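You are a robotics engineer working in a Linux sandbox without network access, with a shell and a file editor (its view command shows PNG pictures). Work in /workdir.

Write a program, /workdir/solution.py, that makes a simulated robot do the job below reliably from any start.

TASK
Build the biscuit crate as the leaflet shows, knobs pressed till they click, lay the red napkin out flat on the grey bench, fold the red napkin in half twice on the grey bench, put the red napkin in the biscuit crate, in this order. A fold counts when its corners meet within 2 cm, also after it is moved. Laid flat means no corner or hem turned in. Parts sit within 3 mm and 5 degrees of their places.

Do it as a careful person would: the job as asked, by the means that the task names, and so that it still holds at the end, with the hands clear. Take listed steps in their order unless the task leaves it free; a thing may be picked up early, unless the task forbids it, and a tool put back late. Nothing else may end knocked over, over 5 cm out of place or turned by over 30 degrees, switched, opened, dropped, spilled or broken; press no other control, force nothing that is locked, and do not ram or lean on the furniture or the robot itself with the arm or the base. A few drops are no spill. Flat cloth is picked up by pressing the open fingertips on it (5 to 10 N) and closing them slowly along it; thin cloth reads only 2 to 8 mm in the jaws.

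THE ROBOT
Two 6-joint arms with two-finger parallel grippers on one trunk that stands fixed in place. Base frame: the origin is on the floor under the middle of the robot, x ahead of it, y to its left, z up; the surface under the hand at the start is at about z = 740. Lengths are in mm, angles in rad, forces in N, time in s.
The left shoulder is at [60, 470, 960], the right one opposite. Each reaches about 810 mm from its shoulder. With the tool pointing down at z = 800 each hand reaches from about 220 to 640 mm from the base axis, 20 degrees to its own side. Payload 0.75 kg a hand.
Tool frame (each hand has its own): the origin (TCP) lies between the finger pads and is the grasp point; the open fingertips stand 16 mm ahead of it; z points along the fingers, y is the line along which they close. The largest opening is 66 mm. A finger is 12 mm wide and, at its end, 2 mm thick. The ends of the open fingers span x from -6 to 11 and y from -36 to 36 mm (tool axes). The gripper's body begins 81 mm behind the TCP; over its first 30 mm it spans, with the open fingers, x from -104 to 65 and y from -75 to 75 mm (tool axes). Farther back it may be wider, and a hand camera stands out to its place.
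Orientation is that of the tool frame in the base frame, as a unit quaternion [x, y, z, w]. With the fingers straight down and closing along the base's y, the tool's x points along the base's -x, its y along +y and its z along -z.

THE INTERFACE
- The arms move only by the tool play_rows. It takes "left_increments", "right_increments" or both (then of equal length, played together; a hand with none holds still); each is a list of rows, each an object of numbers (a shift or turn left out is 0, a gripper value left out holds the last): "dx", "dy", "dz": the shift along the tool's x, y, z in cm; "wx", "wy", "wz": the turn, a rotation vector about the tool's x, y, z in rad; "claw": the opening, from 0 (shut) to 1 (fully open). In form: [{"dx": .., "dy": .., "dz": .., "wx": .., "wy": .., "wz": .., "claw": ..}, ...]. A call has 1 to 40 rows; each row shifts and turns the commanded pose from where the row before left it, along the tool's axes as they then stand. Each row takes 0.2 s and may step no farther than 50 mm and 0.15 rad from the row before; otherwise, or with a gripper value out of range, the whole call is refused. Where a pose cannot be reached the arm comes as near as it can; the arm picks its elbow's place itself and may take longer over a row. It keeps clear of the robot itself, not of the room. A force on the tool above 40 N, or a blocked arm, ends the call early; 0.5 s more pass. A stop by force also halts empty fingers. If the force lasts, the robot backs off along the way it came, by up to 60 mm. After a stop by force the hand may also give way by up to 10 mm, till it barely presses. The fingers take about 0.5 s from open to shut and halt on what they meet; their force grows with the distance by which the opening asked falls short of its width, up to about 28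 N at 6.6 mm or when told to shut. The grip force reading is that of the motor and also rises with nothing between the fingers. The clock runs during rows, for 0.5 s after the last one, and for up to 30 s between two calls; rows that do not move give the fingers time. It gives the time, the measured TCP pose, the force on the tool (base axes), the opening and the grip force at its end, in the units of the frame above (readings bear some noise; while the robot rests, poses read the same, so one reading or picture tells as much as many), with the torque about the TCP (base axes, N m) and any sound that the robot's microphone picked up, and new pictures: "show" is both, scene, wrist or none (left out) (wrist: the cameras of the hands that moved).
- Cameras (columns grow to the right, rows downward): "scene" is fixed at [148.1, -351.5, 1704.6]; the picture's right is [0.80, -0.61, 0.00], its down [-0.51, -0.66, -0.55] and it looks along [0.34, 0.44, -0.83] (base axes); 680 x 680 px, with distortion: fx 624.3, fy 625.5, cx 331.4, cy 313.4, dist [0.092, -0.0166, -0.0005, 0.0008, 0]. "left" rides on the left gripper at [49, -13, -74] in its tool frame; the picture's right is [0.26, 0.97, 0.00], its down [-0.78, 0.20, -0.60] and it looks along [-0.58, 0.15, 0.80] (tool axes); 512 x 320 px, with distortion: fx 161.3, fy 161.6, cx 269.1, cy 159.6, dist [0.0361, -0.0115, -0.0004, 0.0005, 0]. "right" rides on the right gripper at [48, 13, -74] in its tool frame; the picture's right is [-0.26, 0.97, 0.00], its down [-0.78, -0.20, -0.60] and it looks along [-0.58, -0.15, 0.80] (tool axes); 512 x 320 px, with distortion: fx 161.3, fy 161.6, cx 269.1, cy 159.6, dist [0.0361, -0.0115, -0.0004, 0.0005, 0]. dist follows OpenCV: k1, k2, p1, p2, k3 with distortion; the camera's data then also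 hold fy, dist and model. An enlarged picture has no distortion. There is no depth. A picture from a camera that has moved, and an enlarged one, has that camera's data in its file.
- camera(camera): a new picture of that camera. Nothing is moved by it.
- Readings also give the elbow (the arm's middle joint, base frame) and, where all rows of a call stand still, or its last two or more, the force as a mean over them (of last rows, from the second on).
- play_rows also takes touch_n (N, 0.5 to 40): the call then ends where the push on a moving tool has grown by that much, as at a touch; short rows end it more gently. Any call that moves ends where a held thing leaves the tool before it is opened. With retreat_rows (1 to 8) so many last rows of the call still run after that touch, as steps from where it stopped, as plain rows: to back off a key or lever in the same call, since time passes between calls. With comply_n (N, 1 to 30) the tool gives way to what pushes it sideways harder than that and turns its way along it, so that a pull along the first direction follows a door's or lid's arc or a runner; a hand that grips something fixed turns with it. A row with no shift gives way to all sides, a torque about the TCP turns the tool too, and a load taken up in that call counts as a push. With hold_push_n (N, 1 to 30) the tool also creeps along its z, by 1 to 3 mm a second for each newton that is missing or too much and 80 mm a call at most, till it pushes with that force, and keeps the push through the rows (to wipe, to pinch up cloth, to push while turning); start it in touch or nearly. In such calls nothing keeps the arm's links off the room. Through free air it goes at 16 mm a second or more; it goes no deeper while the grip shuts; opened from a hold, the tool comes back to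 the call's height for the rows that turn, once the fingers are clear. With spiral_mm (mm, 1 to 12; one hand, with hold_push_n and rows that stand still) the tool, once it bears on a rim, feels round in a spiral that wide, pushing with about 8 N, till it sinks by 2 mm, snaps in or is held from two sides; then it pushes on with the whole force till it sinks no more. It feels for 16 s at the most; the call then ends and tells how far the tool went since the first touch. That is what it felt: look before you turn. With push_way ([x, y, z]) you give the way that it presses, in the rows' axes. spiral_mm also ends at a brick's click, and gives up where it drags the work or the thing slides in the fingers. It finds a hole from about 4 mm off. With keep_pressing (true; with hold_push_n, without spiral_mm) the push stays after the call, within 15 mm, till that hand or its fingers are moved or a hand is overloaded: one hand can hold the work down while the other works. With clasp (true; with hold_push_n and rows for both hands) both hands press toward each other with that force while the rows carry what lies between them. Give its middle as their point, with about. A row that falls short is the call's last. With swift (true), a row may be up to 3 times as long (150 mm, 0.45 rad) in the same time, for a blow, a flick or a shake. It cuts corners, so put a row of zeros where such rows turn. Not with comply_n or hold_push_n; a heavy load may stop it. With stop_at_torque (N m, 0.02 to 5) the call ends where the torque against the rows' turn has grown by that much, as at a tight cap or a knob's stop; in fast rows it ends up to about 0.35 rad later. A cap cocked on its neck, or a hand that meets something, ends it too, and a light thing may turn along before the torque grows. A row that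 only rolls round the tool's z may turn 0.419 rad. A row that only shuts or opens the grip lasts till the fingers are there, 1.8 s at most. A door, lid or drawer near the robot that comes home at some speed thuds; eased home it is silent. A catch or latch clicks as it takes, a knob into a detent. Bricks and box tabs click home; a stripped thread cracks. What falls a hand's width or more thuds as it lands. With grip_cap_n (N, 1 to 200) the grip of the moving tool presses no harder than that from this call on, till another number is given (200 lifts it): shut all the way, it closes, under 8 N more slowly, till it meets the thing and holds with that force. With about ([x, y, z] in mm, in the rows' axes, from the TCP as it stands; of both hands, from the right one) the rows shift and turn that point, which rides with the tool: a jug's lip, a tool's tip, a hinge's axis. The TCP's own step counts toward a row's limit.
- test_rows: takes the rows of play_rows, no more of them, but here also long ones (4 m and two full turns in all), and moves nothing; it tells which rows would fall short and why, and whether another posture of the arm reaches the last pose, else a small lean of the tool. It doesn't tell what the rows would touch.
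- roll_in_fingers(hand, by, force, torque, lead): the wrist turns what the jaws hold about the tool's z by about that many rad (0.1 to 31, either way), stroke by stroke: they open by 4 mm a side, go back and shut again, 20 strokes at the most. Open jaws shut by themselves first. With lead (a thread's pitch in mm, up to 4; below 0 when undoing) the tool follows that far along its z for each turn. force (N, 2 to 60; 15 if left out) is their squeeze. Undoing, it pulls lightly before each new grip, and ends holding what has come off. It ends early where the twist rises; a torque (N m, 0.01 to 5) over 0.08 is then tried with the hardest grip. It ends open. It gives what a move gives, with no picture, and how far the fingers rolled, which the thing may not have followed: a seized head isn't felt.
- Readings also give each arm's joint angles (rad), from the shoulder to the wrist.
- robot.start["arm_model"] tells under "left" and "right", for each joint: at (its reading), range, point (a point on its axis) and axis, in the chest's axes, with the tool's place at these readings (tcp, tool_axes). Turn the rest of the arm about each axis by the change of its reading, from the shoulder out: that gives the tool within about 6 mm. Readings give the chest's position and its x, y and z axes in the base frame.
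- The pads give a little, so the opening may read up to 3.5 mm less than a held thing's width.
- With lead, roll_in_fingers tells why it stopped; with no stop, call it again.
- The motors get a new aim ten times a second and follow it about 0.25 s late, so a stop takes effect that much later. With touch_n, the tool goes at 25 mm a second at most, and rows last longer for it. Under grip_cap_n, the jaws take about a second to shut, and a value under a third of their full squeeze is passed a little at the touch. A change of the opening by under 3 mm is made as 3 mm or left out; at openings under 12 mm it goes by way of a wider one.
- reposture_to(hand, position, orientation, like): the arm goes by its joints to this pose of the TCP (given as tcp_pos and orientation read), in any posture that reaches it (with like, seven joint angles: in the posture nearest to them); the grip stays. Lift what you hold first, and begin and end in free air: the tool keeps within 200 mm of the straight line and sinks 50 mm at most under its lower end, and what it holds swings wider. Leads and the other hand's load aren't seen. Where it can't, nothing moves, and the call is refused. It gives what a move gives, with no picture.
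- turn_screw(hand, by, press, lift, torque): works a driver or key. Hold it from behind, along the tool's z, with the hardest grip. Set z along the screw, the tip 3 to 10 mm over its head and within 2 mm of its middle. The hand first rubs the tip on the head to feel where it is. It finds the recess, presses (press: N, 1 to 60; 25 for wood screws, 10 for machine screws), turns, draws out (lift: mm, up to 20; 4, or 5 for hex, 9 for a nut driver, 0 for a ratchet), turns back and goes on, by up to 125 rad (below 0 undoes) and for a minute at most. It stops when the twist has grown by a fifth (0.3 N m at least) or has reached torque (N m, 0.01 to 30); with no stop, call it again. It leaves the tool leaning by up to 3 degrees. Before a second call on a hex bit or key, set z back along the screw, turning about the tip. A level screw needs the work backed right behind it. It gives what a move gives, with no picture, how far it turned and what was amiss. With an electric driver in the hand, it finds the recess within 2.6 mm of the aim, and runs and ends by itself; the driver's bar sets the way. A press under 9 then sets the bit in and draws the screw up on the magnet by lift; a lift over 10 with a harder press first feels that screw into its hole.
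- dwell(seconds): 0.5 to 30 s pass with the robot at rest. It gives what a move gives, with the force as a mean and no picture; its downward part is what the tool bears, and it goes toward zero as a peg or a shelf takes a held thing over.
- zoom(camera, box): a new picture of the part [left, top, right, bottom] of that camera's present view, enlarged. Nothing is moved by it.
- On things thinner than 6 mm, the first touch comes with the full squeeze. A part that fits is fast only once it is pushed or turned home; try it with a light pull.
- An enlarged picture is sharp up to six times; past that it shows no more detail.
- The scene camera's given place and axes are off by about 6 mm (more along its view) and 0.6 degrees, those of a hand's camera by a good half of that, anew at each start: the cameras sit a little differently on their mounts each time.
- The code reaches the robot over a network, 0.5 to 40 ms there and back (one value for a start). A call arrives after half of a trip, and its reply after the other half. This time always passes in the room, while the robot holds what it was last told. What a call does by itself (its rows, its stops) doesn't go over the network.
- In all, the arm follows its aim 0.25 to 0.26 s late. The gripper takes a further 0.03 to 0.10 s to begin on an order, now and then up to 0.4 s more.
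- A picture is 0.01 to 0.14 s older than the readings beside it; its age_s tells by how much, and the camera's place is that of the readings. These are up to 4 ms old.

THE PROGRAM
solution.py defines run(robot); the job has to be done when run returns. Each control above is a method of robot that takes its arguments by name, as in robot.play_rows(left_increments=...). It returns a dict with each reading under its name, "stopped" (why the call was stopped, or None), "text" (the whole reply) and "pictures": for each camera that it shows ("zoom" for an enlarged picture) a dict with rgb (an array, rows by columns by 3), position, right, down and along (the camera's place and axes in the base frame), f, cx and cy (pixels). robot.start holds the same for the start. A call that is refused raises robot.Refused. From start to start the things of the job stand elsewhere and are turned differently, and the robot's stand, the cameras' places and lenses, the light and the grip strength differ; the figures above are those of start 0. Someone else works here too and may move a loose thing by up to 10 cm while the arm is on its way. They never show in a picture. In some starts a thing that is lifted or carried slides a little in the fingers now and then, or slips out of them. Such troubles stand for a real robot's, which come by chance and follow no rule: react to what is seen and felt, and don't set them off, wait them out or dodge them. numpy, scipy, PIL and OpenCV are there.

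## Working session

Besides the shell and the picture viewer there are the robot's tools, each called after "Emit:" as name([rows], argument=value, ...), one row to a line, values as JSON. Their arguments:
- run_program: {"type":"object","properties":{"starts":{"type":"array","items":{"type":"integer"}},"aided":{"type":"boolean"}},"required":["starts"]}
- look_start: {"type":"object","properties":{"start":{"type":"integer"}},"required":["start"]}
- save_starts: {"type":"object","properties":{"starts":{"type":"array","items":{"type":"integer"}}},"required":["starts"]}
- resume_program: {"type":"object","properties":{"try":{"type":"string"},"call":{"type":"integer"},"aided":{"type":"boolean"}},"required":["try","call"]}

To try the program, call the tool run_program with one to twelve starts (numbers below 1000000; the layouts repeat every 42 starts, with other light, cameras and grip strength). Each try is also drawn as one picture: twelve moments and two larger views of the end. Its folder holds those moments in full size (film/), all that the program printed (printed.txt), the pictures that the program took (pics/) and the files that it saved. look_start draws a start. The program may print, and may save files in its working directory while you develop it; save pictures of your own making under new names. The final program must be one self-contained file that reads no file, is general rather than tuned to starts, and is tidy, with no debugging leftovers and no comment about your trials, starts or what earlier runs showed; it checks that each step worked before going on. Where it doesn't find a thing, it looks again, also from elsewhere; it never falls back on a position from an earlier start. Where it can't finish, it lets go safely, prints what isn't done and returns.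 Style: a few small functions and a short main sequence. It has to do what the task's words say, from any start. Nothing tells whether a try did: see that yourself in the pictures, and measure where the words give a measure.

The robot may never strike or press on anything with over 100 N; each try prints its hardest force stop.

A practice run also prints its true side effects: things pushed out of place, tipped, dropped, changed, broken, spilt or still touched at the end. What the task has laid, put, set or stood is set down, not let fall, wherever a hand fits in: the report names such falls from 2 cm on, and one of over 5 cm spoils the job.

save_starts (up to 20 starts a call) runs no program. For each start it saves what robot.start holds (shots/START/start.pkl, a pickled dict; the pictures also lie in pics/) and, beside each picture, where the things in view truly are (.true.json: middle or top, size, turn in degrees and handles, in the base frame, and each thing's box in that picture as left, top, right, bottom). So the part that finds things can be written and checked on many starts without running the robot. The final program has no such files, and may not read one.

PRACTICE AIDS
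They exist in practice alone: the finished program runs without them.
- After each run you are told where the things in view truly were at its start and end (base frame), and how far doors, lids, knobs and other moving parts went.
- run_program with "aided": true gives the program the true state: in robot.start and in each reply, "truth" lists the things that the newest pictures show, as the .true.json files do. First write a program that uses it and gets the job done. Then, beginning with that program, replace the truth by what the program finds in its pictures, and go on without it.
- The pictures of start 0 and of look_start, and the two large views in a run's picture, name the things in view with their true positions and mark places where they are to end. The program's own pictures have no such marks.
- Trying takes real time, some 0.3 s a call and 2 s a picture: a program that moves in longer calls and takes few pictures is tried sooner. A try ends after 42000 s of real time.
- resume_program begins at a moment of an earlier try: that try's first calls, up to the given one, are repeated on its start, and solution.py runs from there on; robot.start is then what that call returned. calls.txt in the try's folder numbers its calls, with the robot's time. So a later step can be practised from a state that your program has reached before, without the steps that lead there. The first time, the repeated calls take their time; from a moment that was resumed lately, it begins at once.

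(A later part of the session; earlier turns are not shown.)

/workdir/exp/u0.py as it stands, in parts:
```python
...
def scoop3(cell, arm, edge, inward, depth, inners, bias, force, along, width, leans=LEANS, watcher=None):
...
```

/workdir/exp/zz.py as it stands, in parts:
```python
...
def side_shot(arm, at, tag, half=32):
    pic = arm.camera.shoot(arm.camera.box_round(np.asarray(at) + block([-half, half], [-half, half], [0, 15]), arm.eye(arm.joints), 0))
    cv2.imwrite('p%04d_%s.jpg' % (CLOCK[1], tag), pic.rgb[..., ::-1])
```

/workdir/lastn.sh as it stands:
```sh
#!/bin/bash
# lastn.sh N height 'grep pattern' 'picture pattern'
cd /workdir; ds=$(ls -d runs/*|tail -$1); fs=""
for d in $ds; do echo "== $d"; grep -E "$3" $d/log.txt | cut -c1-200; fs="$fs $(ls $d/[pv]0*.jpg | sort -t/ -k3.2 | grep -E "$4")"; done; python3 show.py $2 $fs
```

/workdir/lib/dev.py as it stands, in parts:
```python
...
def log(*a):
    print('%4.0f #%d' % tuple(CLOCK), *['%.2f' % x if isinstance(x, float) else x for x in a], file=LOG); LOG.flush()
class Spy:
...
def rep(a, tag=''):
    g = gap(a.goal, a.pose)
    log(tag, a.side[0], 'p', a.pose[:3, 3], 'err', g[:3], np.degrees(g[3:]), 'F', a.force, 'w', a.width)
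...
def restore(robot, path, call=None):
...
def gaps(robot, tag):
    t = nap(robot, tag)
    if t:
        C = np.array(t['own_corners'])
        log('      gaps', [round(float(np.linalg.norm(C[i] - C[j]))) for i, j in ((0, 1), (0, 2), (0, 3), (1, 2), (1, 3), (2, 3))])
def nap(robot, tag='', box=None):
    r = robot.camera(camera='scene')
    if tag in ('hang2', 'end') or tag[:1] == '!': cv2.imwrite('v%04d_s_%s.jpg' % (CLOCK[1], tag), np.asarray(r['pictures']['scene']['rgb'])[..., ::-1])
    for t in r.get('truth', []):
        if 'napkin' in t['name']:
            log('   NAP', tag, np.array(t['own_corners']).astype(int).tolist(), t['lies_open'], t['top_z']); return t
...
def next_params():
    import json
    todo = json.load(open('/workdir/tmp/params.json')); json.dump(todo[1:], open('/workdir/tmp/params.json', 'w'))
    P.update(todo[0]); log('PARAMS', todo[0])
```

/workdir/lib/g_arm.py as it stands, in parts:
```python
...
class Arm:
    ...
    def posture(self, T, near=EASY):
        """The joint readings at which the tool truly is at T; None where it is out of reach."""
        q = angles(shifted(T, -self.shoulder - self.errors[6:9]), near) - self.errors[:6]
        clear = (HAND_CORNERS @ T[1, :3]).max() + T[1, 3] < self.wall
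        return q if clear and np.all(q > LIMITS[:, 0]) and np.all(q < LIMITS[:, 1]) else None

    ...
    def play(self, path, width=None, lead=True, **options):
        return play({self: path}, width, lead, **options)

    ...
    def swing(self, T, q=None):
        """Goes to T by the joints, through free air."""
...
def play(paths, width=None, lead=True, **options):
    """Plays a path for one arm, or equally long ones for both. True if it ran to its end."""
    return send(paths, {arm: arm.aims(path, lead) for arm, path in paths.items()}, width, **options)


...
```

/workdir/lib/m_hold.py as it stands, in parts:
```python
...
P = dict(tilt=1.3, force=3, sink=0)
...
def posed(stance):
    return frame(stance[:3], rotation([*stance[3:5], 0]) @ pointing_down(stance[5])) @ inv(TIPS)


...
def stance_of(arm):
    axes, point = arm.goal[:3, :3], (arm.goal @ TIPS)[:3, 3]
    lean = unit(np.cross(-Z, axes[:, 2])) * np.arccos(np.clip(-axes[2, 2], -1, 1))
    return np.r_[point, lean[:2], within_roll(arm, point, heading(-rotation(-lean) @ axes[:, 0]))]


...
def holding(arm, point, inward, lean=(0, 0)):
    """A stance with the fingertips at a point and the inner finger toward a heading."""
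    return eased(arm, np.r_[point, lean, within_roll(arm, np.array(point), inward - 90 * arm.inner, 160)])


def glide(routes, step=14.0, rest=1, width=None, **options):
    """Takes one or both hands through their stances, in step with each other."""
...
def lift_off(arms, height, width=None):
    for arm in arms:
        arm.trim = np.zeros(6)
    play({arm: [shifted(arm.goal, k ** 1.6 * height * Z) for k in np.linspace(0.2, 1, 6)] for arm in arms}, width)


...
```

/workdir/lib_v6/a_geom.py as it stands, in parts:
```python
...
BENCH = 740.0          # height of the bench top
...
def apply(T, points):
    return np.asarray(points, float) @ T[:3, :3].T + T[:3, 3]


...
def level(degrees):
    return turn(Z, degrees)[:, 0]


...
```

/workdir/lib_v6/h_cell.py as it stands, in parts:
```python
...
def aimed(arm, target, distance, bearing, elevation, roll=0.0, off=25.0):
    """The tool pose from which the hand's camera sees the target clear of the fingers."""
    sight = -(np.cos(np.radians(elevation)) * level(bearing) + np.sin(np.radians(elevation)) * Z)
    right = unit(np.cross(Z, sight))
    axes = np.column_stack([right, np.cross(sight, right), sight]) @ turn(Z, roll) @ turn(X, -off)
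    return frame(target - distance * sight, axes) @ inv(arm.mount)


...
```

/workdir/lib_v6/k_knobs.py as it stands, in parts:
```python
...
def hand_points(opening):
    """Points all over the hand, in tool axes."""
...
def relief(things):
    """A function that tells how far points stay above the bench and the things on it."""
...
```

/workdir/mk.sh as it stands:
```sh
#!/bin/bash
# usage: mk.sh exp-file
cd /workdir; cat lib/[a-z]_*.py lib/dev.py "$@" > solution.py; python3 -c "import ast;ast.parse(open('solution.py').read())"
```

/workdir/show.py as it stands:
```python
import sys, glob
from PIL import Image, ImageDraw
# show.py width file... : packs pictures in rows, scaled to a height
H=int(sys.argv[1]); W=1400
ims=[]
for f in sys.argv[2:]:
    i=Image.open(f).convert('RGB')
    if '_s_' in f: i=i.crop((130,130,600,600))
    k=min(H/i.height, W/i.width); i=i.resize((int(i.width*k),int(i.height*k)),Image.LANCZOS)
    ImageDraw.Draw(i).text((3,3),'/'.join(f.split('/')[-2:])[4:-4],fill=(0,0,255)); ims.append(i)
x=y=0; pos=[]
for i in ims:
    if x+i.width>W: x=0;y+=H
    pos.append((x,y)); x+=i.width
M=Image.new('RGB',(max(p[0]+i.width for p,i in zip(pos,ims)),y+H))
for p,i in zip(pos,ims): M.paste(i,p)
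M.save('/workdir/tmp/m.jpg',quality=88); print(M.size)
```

View /workdir/tmp/m.jpg

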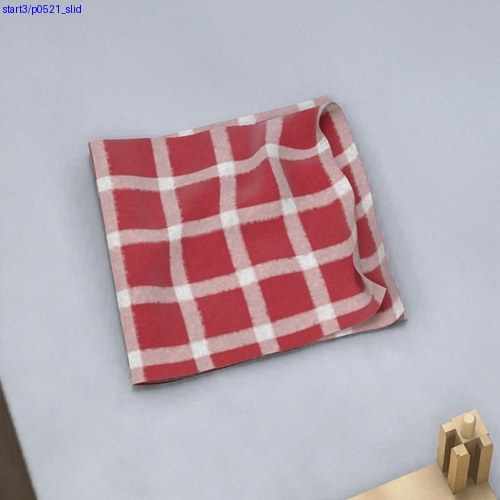

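```bash
cd /workdir && cat > exp/u4.py <<'EOF'


def run(robot):
    robot = Spy(robot); next_params()
    cell = restore(robot, '/workdir/runs/076_start3/slid.pkl'); L, R = cell.arms
    cell.room_over = relief(cell.things)
    np.set_printoptions(precision=2)
    c = np.array([483, -141, BENCH]); inward = P['inward']
    edge = c + P['inset'] * level(inward + 90)
    poses = [aimed(L, edge + 20 * level(inward), d, b, e, r) for b in P['bearings'] for d in (230, 280, 330) for e in (20, 30, 40) for r in (180, 0, 90, -90)]
    T = next((T for T in poses if L.posture(T) is not None and apply(T, hand_points(66))[:, 2].min() > BENCH + 40), None)
    if T is not None: L.swing(T)
    scoop3(cell, R, edge, inward, P['depth'], [1, -1], P['bias'], P['force'], P['along'], P['w'], [0], watcher=L if T is not None else None)
EOF
./mk.sh exp/u0.py exp/zz.py exp/u4.py; echo '[{"t":2.2,"bias":0.8,"force":9,"along":1,"w":3,"inward":85,"inset":22,"depth":50,"bearings":[20,40]},{"t":2.2,"bias":0.8,"force":9,"along":1,"w":3,"inward":173,"inset":-22,"depth":50,"bearings":[90,70]},{"t":2.2,"bias":0.8,"force":9,"along":1,"w":3,"inward":130,"inset":0,"depth":54,"bearings":[45,60]}]' > tmp/params.json
```

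```text
(no output)
```

Emit:
resume_program(try="076_start3", call=521, aided=true)

```text
start 3: the program ran to its end; ended at 759 s after 21 calls; force stops 0; side effects: napkin is still touched; picture: runs/077_start3/film.png
truly, at the start (base frame, mm): crate base middle [493.0, 64.0, 779.0], turned -78.0 degrees; green fir side middle [475.0, 405.0, 773.0], turned 0.0 degrees; red star side middle [475.0, 370.0, 773.0], turned 0.0 degrees; cream arched side middle [475.0, 335.0, 784.0], turned 0.0 degrees; green fir side middle [475.0, 300.0, 773.0], turned 0.0 degrees; handle rail middle [475.0, 486.0, 781.0], turned 0.0 degrees; handle rail middle [475.0, 443.0, 781.0], turned 0.0 degrees; red corner knob middle [303.0, 489.0, 759.0], turned -78.0 degrees; red corner knob middle [277.0, 421.0, 752.0], turned 149.0 degrees; red corner knob middle [320.0, 347.0, 759.0], turned -102.0 degrees; red corner knob middle [268.0, 248.0, 750.0], turned -119.0 degrees; red napkin middle [428.0, -245.0, 756.0], its own corners [[388.0, -284.0, 741.0], [329.0, -239.0, 754.0], [415.0, -145.0, 741.0], [532.0, -329.0, 741.0]], 35% lying open; grey bench top [645.0, 30.0, 740.0], turned 90.0 degrees; biscuit crate top [493.0, 64.0, 749.0], turned -78.0 degrees; crate parts board middle [450.0, 390.0, 750.0], turned -90.0 degrees
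truly, at the end (base frame, mm): crate base middle [366.0, -367.0, 779.0], turned -87.0 degrees; green fir side middle [475.0, 405.0, 773.0], turned 0.0 degrees; red star side middle [475.0, 370.0, 773.0], turned 0.0 degrees; cream arched side middle [475.0, 335.0, 784.0], turned 0.0 degrees; green fir side middle [475.0, 300.0, 773.0], turned 0.0 degrees; handle rail middle [475.0, 486.0, 781.0], turned 0.0 degrees; handle rail middle [475.0, 443.0, 781.0], turned 0.0 degrees; red corner knob middle [303.0, 489.0, 759.0], turned -78.0 degrees; red corner knob middle [277.0, 421.0, 752.0], turned 149.0 degrees; red corner knob middle [320.0, 347.0, 759.0], turned -102.0 degrees; red corner knob middle [268.0, 248.0, 750.0], turned -119.0 degrees; red napkin middle [423.0, -52.0, 752.0], its own corners [[481.0, -94.0, 772.0], [477.0, -100.0, 815.0], [491.0, -100.0, 789.0], [474.0, -93.0, 783.0]], 23% lying open; grey bench top [645.0, 30.0, 740.0], turned 90.0 degrees; crate parts board middle [450.0, 390.0, 750.0], turned -90.0 degrees; biscuit crate leaflet middle [806.0, 117.0, 873.0], turned -82.0 degrees
```

Emit:
resume_program(try="076_start3", call=521, aided=true)

```text
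start 3: the program ran to its end; ended at 762 s after 27 calls; force stops 0; side effects: napkin is still touched; picture: runs/078_start3/film.png
truly, at the start (base frame, mm): crate base middle [493.0, 64.0, 779.0], turned -78.0 degrees; green fir side middle [475.0, 405.0, 773.0], turned 0.0 degrees; red star side middle [475.0, 370.0, 773.0], turned 0.0 degrees; cream arched side middle [475.0, 335.0, 784.0], turned 0.0 degrees; green fir side middle [475.0, 300.0, 773.0], turned 0.0 degrees; handle rail middle [475.0, 486.0, 781.0], turned 0.0 degrees; handle rail middle [475.0, 443.0, 781.0], turned 0.0 degrees; red corner knob middle [303.0, 489.0, 759.0], turned -78.0 degrees; red corner knob middle [277.0, 421.0, 752.0], turned 149.0 degrees; red corner knob middle [320.0, 347.0, 759.0], turned -102.0 degrees; red corner knob middle [268.0, 248.0, 750.0], turned -119.0 degrees; red napkin middle [428.0, -245.0, 756.0], its own corners [[388.0, -284.0, 741.0], [329.0, -239.0, 754.0], [415.0, -145.0, 741.0], [532.0, -329.0, 741.0]], 35% lying open; grey bench top [645.0, 30.0, 740.0], turned 90.0 degrees; biscuit crate top [493.0, 64.0, 749.0], turned -78.0 degrees; crate parts board middle [450.0, 390.0, 750.0], turned -90.0 degrees
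truly, at the end (base frame, mm): crate base middle [366.0, -367.0, 779.0], turned -87.0 degrees; green fir side middle [475.0, 405.0, 773.0], turned 0.0 degrees; red star side middle [475.0, 370.0, 773.0], turned 0.0 degrees; cream arched side middle [475.0, 335.0, 784.0], turned 0.0 degrees; green fir side middle [475.0, 300.0, 773.0], turned 0.0 degrees; handle rail middle [475.0, 486.0, 781.0], turned 0.0 degrees; handle rail middle [475.0, 443.0, 781.0], turned 0.0 degrees; red corner knob middle [303.0, 489.0, 759.0], turned -78.0 degrees; red corner knob middle [277.0, 421.0, 752.0], turned 149.0 degrees; red corner knob middle [320.0, 347.0, 759.0], turned -102.0 degrees; red corner knob middle [268.0, 248.0, 750.0], turned -119.0 degrees; red napkin middle [408.0, -65.0, 752.0], its own corners [[451.0, -145.0, 754.0], [440.0, -123.0, 813.0], [437.0, -147.0, 801.0], [451.0, -127.0, 765.0]], 23% lying open; grey bench top [645.0, 30.0, 740.0], turned 90.0 degrees; biscuit crate leaflet middle [806.0, 117.0, 873.0], turned -82.0 degrees; crate parts board middle [450.0, 390.0, 750.0], turned -90.0 degrees
```

Emit:
resume_program(try="076_start3", call=521, aided=true)

```text
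start 3: the program ran to its end; ended at 762 s after 27 calls; force stops 0; side effects: napkin is still touched; picture: runs/079_start3/film.png
truly, at the start (base frame, mm): crate base middle [493.0, 64.0, 779.0], turned -78.0 degrees; green fir side middle [475.0, 405.0, 773.0], turned 0.0 degrees; red star side middle [475.0, 370.0, 773.0], turned 0.0 degrees; cream arched side middle [475.0, 335.0, 784.0], turned 0.0 degrees; green fir side middle [475.0, 300.0, 773.0], turned 0.0 degrees; handle rail middle [475.0, 486.0, 781.0], turned 0.0 degrees; handle rail middle [475.0, 443.0, 781.0], turned 0.0 degrees; red corner knob middle [303.0, 489.0, 759.0], turned -78.0 degrees; red corner knob middle [277.0, 421.0, 752.0], turned 149.0 degrees; red corner knob middle [320.0, 347.0, 759.0], turned -102.0 degrees; red corner knob middle [268.0, 248.0, 750.0], turned -119.0 degrees; red napkin middle [428.0, -245.0, 756.0], its own corners [[388.0, -284.0, 741.0], [329.0, -239.0, 754.0], [415.0, -145.0, 741.0], [532.0, -329.0, 741.0]], 35% lying open; grey bench top [645.0, 30.0, 740.0], turned 90.0 degrees; biscuit crate top [493.0, 64.0, 749.0], turned -78.0 degrees; crate parts board middle [450.0, 390.0, 750.0], turned -90.0 degrees
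truly, at the end (base frame, mm): crate base middle [366.0, -367.0, 779.0], turned -87.0 degrees; green fir side middle [475.0, 405.0, 773.0], turned 0.0 degrees; red star side middle [475.0, 370.0, 773.0], turned 0.0 degrees; cream arched side middle [475.0, 335.0, 784.0], turned 0.0 degrees; green fir side middle [475.0, 300.0, 773.0], turned 0.0 degrees; handle rail middle [475.0, 486.0, 781.0], turned 0.0 degrees; handle rail middle [475.0, 443.0, 781.0], turned 0.0 degrees; red corner knob middle [303.0, 489.0, 759.0], turned -78.0 degrees; red corner knob middle [277.0, 421.0, 752.0], turned 149.0 degrees; red corner knob middle [320.0, 347.0, 759.0], turned -102.0 degrees; red corner knob middle [268.0, 248.0, 750.0], turned -119.0 degrees; red napkin middle [411.0, -58.0, 747.0], its own corners [[449.0, -107.0, 775.0], [450.0, -104.0, 802.0], [453.0, -109.0, 801.0], [450.0, -106.0, 769.0]], 24% lying open; grey bench top [645.0, 30.0, 740.0], turned 90.0 degrees; biscuit crate leaflet middle [806.0, 117.0, 873.0], turned -82.0 degrees; crate parts board middle [450.0, 390.0, 750.0], turned -90.0 degrees
```

```bash
cd /workdir; ./lastn.sh 3 200 '.' 'p0'
```

```text
== runs/077_start3
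   0 #0 PARAMS {'t': 2.2, 'bias': 0.8, 'force': 9, 'along': 1, 'w': 3, 'inward': 85, 'inset': 22, 'depth': 50, 'bearings': [20, 40]}
   0 #521 plan 0.08 [ 462.57 -122.15  742.      0.      0.     -5.  ]
 738 #526   excess [-1.59  3.87]
 745 #531   deficit [0.89 1.27] t 2.86
 752 #536   set [-0.02  3.54]
 754 #537   at 55.40 [0.06 2.77] moved -2.93
 755 #538    STOP play_rows stopped in row 3 (right hand): the held thing left the tool; the commanded pose is now the measured one
 755 #538   at 42.10 [0.3  3.19] moved 3.11
 757 #539   at 3.40 [2.2  2.68] moved 27.58
 759 #541    NAP  [[481, -94, 772], [477, -100, 815], [491, -100, 789], [474, -93, 783]] 0.23 815.00
 759 #541 TRIAL 3.40 [32. 75. 49. 43.]
== runs/078_start3
   0 #0 PARAMS {'t': 2.2, 'bias': 0.8, 'force': 9, 'along': 1, 'w': 3, 'inward': 173, 'inset': -22, 'depth': 50, 'bearings': [90, 70]}
 732 #522 plan 0.08 [ 468.81 -117.09  742.     -0.      0.     83.  ]
 740 #527   excess [-1.61  3.88]
 748 #532   deficit [1.67 1.28] t 2.89
 755 #537   set [0.16 3.57]
 756 #539   at 55.50 [0.46 2.96] moved -3.97
 758 #541    STOP play_rows stopped in row 3 (right hand): the held thing left the tool; the commanded pose is now the measured one
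 758 #541   at 40.90 [0.46 2.96] moved 0.50
 760 #543   at 7.60 [2.8  3.49] moved 21.03
 762 #545    STOP play_rows stopped in row 6 (right hand): the held thing left the tool; the commanded pose is now the measured one
 762 #547    NAP  [[451, -145, 754], [440, -123, 813], [437, -147, 801], [451, -127, 765]] 0.23 813.00
 762 #547 TRIAL 3.10 [14. 73. 61. 25.]
== runs/079_start3
   0 #0 PARAMS {'t': 2.2, 'bias': 0.8, 'force': 9, 'along': 1, 'w': 3, 'inward': 130, 'inset': 0, 'depth': 54, 'bearings': [45, 60]}
 732 #522 plan 0.00 [ 469.5  -124.91  742.     -0.      0.     40.  ]
 741 #527   excess [-1.46  3.84]
 748 #532   deficit [0.85 0.65] t 2.11
 755 #537   set [-0.03  2.88]
 756 #539   at 54.80 [-0.02  2.3 ] moved -5.32
 758 #541    STOP play_rows stopped in row 3 (right hand): the held thing left the tool; the commanded pose is now the measured one
 758 #541   at 41.90 [0.11 2.63] moved 3.15
 760 #543   at 10.70 [1.56 2.48] moved 24.99
 762 #547    NAP  [[449, -107, 775], [449, -104, 802], [453, -110, 801], [450, -106, 769]] 0.24 802.00
 762 #547 TRIAL 10.70 [35. 62. 61. 29.]
(1280, 800)
```

View /workdir/tmp/m.jpg

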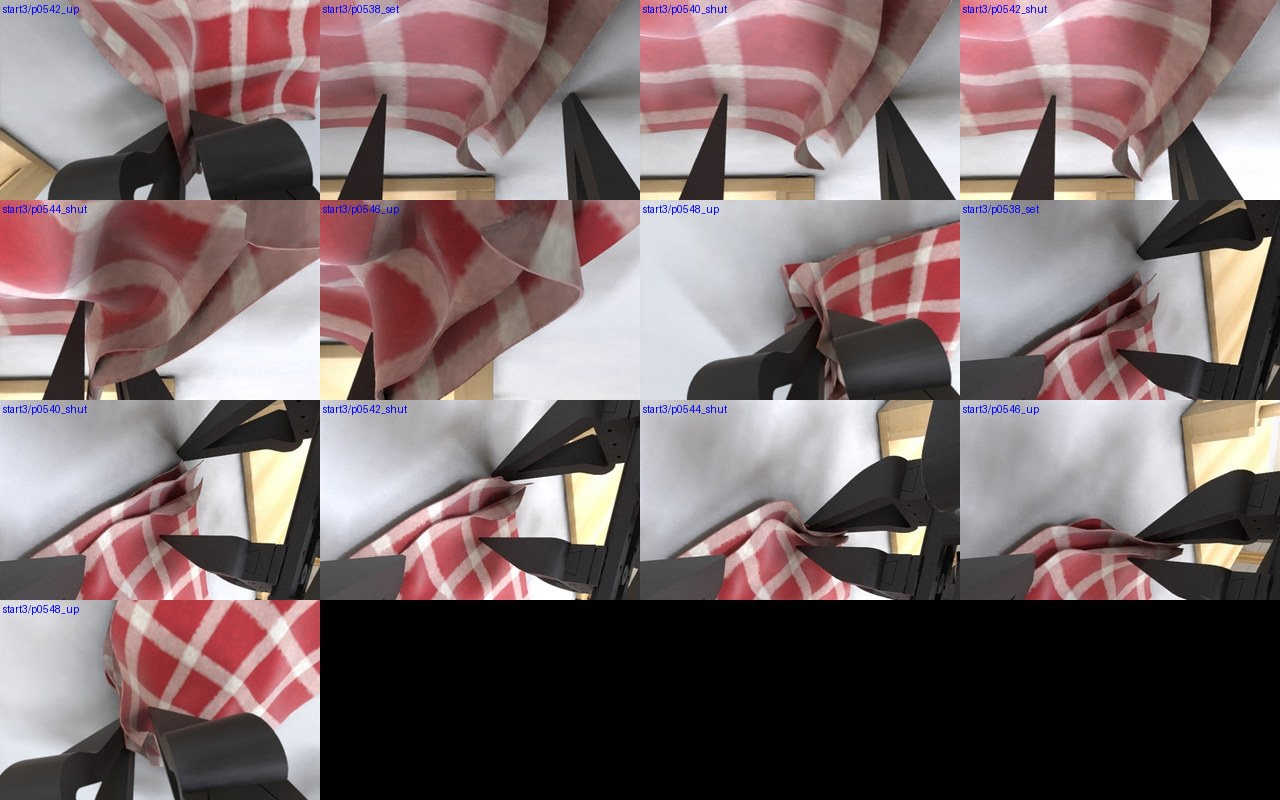

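```bash
cd /workdir && tail -8 runs/079_start3/calls.txt | cut -c1-150; cat > exp/u5.py <<'EOF'


def run(robot):
    robot = Spy(robot); next_params()
    cell = restore(robot, '/workdir/runs/076_start3/slid.pkl', 543); L, R = cell.arms
    R.inner = 1; inward = 130
    np.set_printoptions(precision=2)
    rep(R, 'begin'); at = stance_of(R)[:3]; side_shot(L, at + 8 * Z, 'jam', 25)
    for wide, up, back, twist in P['moves']:
        now = stance_of(R)
        there = now + np.r_[up * Z - back * level(inward), 0, 0, twist]
        R.play([posed(now), posed(there), posed(there), posed(there)], wide, False)
        R.play([R.goal] * 5, np.r_[wide - 3, 3, 3, 3, 3], False)
        log('after', wide, up, back, twist, R.width, R.squeeze); side_shot(L, at + 8 * Z, 'again', 25)
        if R.width < 6: break
    lift_off([R], 28, 3)
    log('TRIAL', R.width, np.array(nap(cell.robot)['own_corners'])[:, 2] - BENCH); side_shot(L, at + 25 * Z, 'up', 40)
    now = stance_of(R)[:3]
    glide({R: [holding(R, now + along * level(inward) + up * Z, inward) for along, up in ((25, 60), (110, 180), (120, 290))]}, 12); gaps(robot, 'hang'); rep(R)
EOF
./mk.sh exp/u0.py exp/zz.py exp/u5.py; echo '[{"moves":[[16,0,0,0],[20,0,0,0],[26,0,0,0]]},{"moves":[[16,3,4,0],[16,0,4,0],[16,0,4,0]]},{"moves":[[16,0,0,12],[16,0,0,-24],[16,0,0,12]]}]' > tmp/params.json
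```

```text
541 757.8 s play_rows
542 757.8 s zoom
543 759.9 s play_rows
544 760.0 s zoom
545 761.7 s play_rows
546 761.7 s zoom
547 761.7 s camera
548 761.8 s zoom
```

Emit:
resume_program(try="079_start3", call=543, aided=true)

```text
start 3: the program ran to its end; ended at 773 s after 10 calls; force stops 0; side effects: napkin is still touched; picture: runs/080_start3/film.png
truly, at the start (base frame, mm): crate base middle [493.0, 64.0, 779.0], turned -78.0 degrees; green fir side middle [475.0, 405.0, 773.0], turned 0.0 degrees; red star side middle [475.0, 370.0, 773.0], turned 0.0 degrees; cream arched side middle [475.0, 335.0, 784.0], turned 0.0 degrees; green fir side middle [475.0, 300.0, 773.0], turned 0.0 degrees; handle rail middle [475.0, 486.0, 781.0], turned 0.0 degrees; handle rail middle [475.0, 443.0, 781.0], turned 0.0 degrees; red corner knob middle [303.0, 489.0, 759.0], turned -78.0 degrees; red corner knob middle [277.0, 421.0, 752.0], turned 149.0 degrees; red corner knob middle [320.0, 347.0, 759.0], turned -102.0 degrees; red corner knob middle [268.0, 248.0, 750.0], turned -119.0 degrees; red napkin middle [428.0, -245.0, 756.0], its own corners [[388.0, -284.0, 741.0], [329.0, -239.0, 754.0], [415.0, -145.0, 741.0], [532.0, -329.0, 741.0]], 35% lying open; grey bench top [645.0, 30.0, 740.0], turned 90.0 degrees; biscuit crate top [493.0, 64.0, 749.0], turned -78.0 degrees; crate parts board middle [450.0, 390.0, 750.0], turned -90.0 degrees
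truly, at the end (base frame, mm): crate base middle [366.0, -367.0, 779.0], turned -87.0 degrees; green fir side middle [475.0, 405.0, 773.0], turned 0.0 degrees; red star side middle [475.0, 370.0, 773.0], turned 0.0 degrees; cream arched side middle [475.0, 335.0, 784.0], turned 0.0 degrees; green fir side middle [475.0, 300.0, 773.0], turned 0.0 degrees; handle rail middle [475.0, 486.0, 781.0], turned 0.0 degrees; handle rail middle [475.0, 443.0, 781.0], turned 0.0 degrees; red corner knob middle [303.0, 489.0, 759.0], turned -78.0 degrees; red corner knob middle [277.0, 421.0, 752.0], turned 149.0 degrees; red corner knob middle [320.0, 347.0, 759.0], turned -102.0 degrees; red corner knob middle [268.0, 248.0, 750.0], turned -119.0 degrees; red napkin middle [378.0, -1.0, 992.0], its own corners [[373.0, -11.0, 1073.0], [372.0, -14.0, 1105.0], [368.0, -19.0, 1102.0], [373.0, -11.0, 1070.0]], 12% lying open; grey bench top [645.0, 30.0, 740.0], turned 90.0 degrees; biscuit crate leaflet middle [806.0, 117.0, 873.0], turned -82.0 degrees; crate parts board middle [450.0, 390.0, 750.0], turned -90.0 degrees
```

Emit:
resume_program(try="079_start3", call=543, aided=true)

```text
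start 3: the program ran to its end; ended at 773 s after 10 calls; force stops 0; side effects: napkin is still touched; picture: runs/081_start3/film.png
truly, at the start (base frame, mm): crate base middle [493.0, 64.0, 779.0], turned -78.0 degrees; green fir side middle [475.0, 405.0, 773.0], turned 0.0 degrees; red star side middle [475.0, 370.0, 773.0], turned 0.0 degrees; cream arched side middle [475.0, 335.0, 784.0], turned 0.0 degrees; green fir side middle [475.0, 300.0, 773.0], turned 0.0 degrees; handle rail middle [475.0, 486.0, 781.0], turned 0.0 degrees; handle rail middle [475.0, 443.0, 781.0], turned 0.0 degrees; red corner knob middle [303.0, 489.0, 759.0], turned -78.0 degrees; red corner knob middle [277.0, 421.0, 752.0], turned 149.0 degrees; red corner knob middle [320.0, 347.0, 759.0], turned -102.0 degrees; red corner knob middle [268.0, 248.0, 750.0], turned -119.0 degrees; red napkin middle [428.0, -245.0, 756.0], its own corners [[388.0, -284.0, 741.0], [329.0, -239.0, 754.0], [415.0, -145.0, 741.0], [532.0, -329.0, 741.0]], 35% lying open; grey bench top [645.0, 30.0, 740.0], turned 90.0 degrees; biscuit crate top [493.0, 64.0, 749.0], turned -78.0 degrees; crate parts board middle [450.0, 390.0, 750.0], turned -90.0 degrees
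truly, at the end (base frame, mm): crate base middle [366.0, -367.0, 779.0], turned -87.0 degrees; green fir side middle [475.0, 405.0, 773.0], turned 0.0 degrees; red star side middle [475.0, 370.0, 773.0], turned 0.0 degrees; cream arched side middle [475.0, 335.0, 784.0], turned 0.0 degrees; green fir side middle [475.0, 300.0, 773.0], turned 0.0 degrees; handle rail middle [475.0, 486.0, 781.0], turned 0.0 degrees; handle rail middle [475.0, 443.0, 781.0], turned 0.0 degrees; red corner knob middle [303.0, 489.0, 759.0], turned -78.0 degrees; red corner knob middle [277.0, 421.0, 752.0], turned 149.0 degrees; red corner knob middle [320.0, 347.0, 759.0], turned -102.0 degrees; red corner knob middle [268.0, 248.0, 750.0], turned -119.0 degrees; red napkin middle [382.0, -1.0, 998.0], its own corners [[370.0, -18.0, 1081.0], [370.0, -21.0, 1107.0], [364.0, -25.0, 1104.0], [372.0, -15.0, 1075.0]], 11% lying open; grey bench top [645.0, 30.0, 740.0], turned 90.0 degrees; biscuit crate top [366.0, -367.0, 749.0], turned -87.0 degrees; biscuit crate leaflet middle [806.0, 117.0, 873.0], turned -82.0 degrees; crate parts board middle [450.0, 390.0, 750.0], turned -90.0 degrees
```

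Emit:
resume_program(try="079_start3", call=543, aided=true)

```text
start 3: the program ran to its end; ended at 773 s after 10 calls; force stops 0; side effects: napkin is still touched; picture: runs/082_start3/film.png
truly, at the start (base frame, mm): crate base middle [493.0, 64.0, 779.0], turned -78.0 degrees; green fir side middle [475.0, 405.0, 773.0], turned 0.0 degrees; red star side middle [475.0, 370.0, 773.0], turned 0.0 degrees; cream arched side middle [475.0, 335.0, 784.0], turned 0.0 degrees; green fir side middle [475.0, 300.0, 773.0], turned 0.0 degrees; handle rail middle [475.0, 486.0, 781.0], turned 0.0 degrees; handle rail middle [475.0, 443.0, 781.0], turned 0.0 degrees; red corner knob middle [303.0, 489.0, 759.0], turned -78.0 degrees; red corner knob middle [277.0, 421.0, 752.0], turned 149.0 degrees; red corner knob middle [320.0, 347.0, 759.0], turned -102.0 degrees; red corner knob middle [268.0, 248.0, 750.0], turned -119.0 degrees; red napkin middle [428.0, -245.0, 756.0], its own corners [[388.0, -284.0, 741.0], [329.0, -239.0, 754.0], [415.0, -145.0, 741.0], [532.0, -329.0, 741.0]], 35% lying open; grey bench top [645.0, 30.0, 740.0], turned 90.0 degrees; biscuit crate top [493.0, 64.0, 749.0], turned -78.0 degrees; crate parts board middle [450.0, 390.0, 750.0], turned -90.0 degrees
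truly, at the end (base frame, mm): crate base middle [366.0, -367.0, 779.0], turned -87.0 degrees; green fir side middle [475.0, 405.0, 773.0], turned 0.0 degrees; red star side middle [475.0, 370.0, 773.0], turned 0.0 degrees; cream arched side middle [475.0, 335.0, 784.0], turned 0.0 degrees; green fir side middle [475.0, 300.0, 773.0], turned 0.0 degrees; handle rail middle [475.0, 486.0, 781.0], turned 0.0 degrees; handle rail middle [475.0, 443.0, 781.0], turned 0.0 degrees; red corner knob middle [303.0, 489.0, 759.0], turned -78.0 degrees; red corner knob middle [277.0, 421.0, 752.0], turned 149.0 degrees; red corner knob middle [320.0, 347.0, 759.0], turned -102.0 degrees; red corner knob middle [268.0, 248.0, 750.0], turned -119.0 degrees; red napkin middle [381.0, 2.0, 994.0], its own corners [[369.0, -16.0, 1077.0], [373.0, -20.0, 1101.0], [364.0, -25.0, 1098.0], [370.0, -14.0, 1071.0]], 11% lying open; grey bench top [645.0, 30.0, 740.0], turned 90.0 degrees; biscuit crate top [366.0, -367.0, 749.0], turned -87.0 degrees; biscuit crate leaflet middle [806.0, 117.0, 873.0], turned -82.0 degrees; crate parts board middle [450.0, 390.0, 750.0], turned -90.0 degrees
```

```bash
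cd /workdir; ./lastn.sh 3 200 '.' 'p0'
```

```text
== runs/080_start3
   0 #0 PARAMS {'moves': [[16, 0, 0, 0], [20, 0, 0, 0], [26, 0, 0, 0]]}
 761 #544 begin r p [ 457.08 -104.35  756.53] err [0. 0. 0.] [0. 0. 0.] F [-2.6 -5.6  9. ] w 10.70
 764 #547    STOP play_rows stopped in row 4 (right hand): the held thing left the tool; the commanded pose is now the measured one
 764 #547 after 16 0 0 0 3.80 4.00
 766 #550    NAP  [[452, -101, 780], [461, -95, 810], [456, -100, 810], [452, -102, 778]] 0.23 810.00
 766 #550 TRIAL 3.40 [40. 70. 70. 38.]
 773 #553    NAP hang [[373, -11, 1073], [372, -14, 1105], [368, -19, 1102], [373, -11, 1070]] 0.12 1105.00
 773 #553       gaps [32, 30, 3, 7, 35, 33]
 773 #553  r p [ 372.04  -12.96 1074.73] err [ 0.55  0.11 -1.27] [ 0.16  0.15 -0.31] F [7.4 8.6 1.5] w 3.40
== runs/081_start3
   0 #0 PARAMS {'moves': [[16, 3, 4, 0], [16, 0, 4, 0], [16, 0, 4, 0]]}
 761 #544 begin r p [ 457.08 -104.35  756.53] err [0. 0. 0.] [0. 0. 0.] F [-2.6 -5.6  9. ] w 10.70
 764 #547    STOP play_rows stopped in row 5 (right hand): the held thing left the tool; the commanded pose is now the measured one
 764 #547 after 16 3 4 0 3.80 4.40
 766 #550    NAP  [[452, -106, 789], [461, -103, 813], [456, -108, 813], [453, -106, 782]] 0.23 813.00
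 766 #550 TRIAL 3.40 [49. 73. 73. 42.]
 773 #553    NAP hang [[370, -18, 1081], [370, -21, 1107], [364, -25, 1104], [372, -15, 1075]] 0.11 1107.00
 773 #553       gaps [26, 25, 7, 8, 33, 32]
 773 #553  r p [ 372.28  -15.08 1077.26] err [-0.02  0.55 -0.75] [ 0.13 -0.08  0.01] F [ 9.1 11.3  3.7] w 3.40
== runs/082_start3
   0 #0 PARAMS {'moves': [[16, 0, 0, 12], [16, 0, 0, -24], [16, 0, 0, 12]]}
 761 #544 begin r p [ 457.08 -104.35  756.53] err [0. 0. 0.] [0. 0. 0.] F [-2.6 -5.6  9. ] w 10.70
 764 #547    STOP play_rows stopped in row 5 (right hand): the held thing left the tool; the commanded pose is now the measured one
 764 #547 after 16 0 0 12 3.80 4.30
 766 #550    NAP  [[452, -103, 790], [461, -98, 813], [455, -107, 813], [452, -103, 784]] 0.23 813.00
 766 #550 TRIAL 3.40 [50. 73. 73. 44.]
 773 #553    NAP hang [[369, -16, 1077], [373, -20, 1101], [364, -25, 1098], [370, -14, 1071]] 0.11 1101.00
 773 #553       gaps [25, 23, 6, 11, 31, 30]
 773 #553  r p [ 371.66  -12.76 1073.14] err [-0.26  0.11 -2.94] [-0.29  0.2  -0.03] F [ 4.4  4.9 -1.6] w 3.40
(1280, 600)
```

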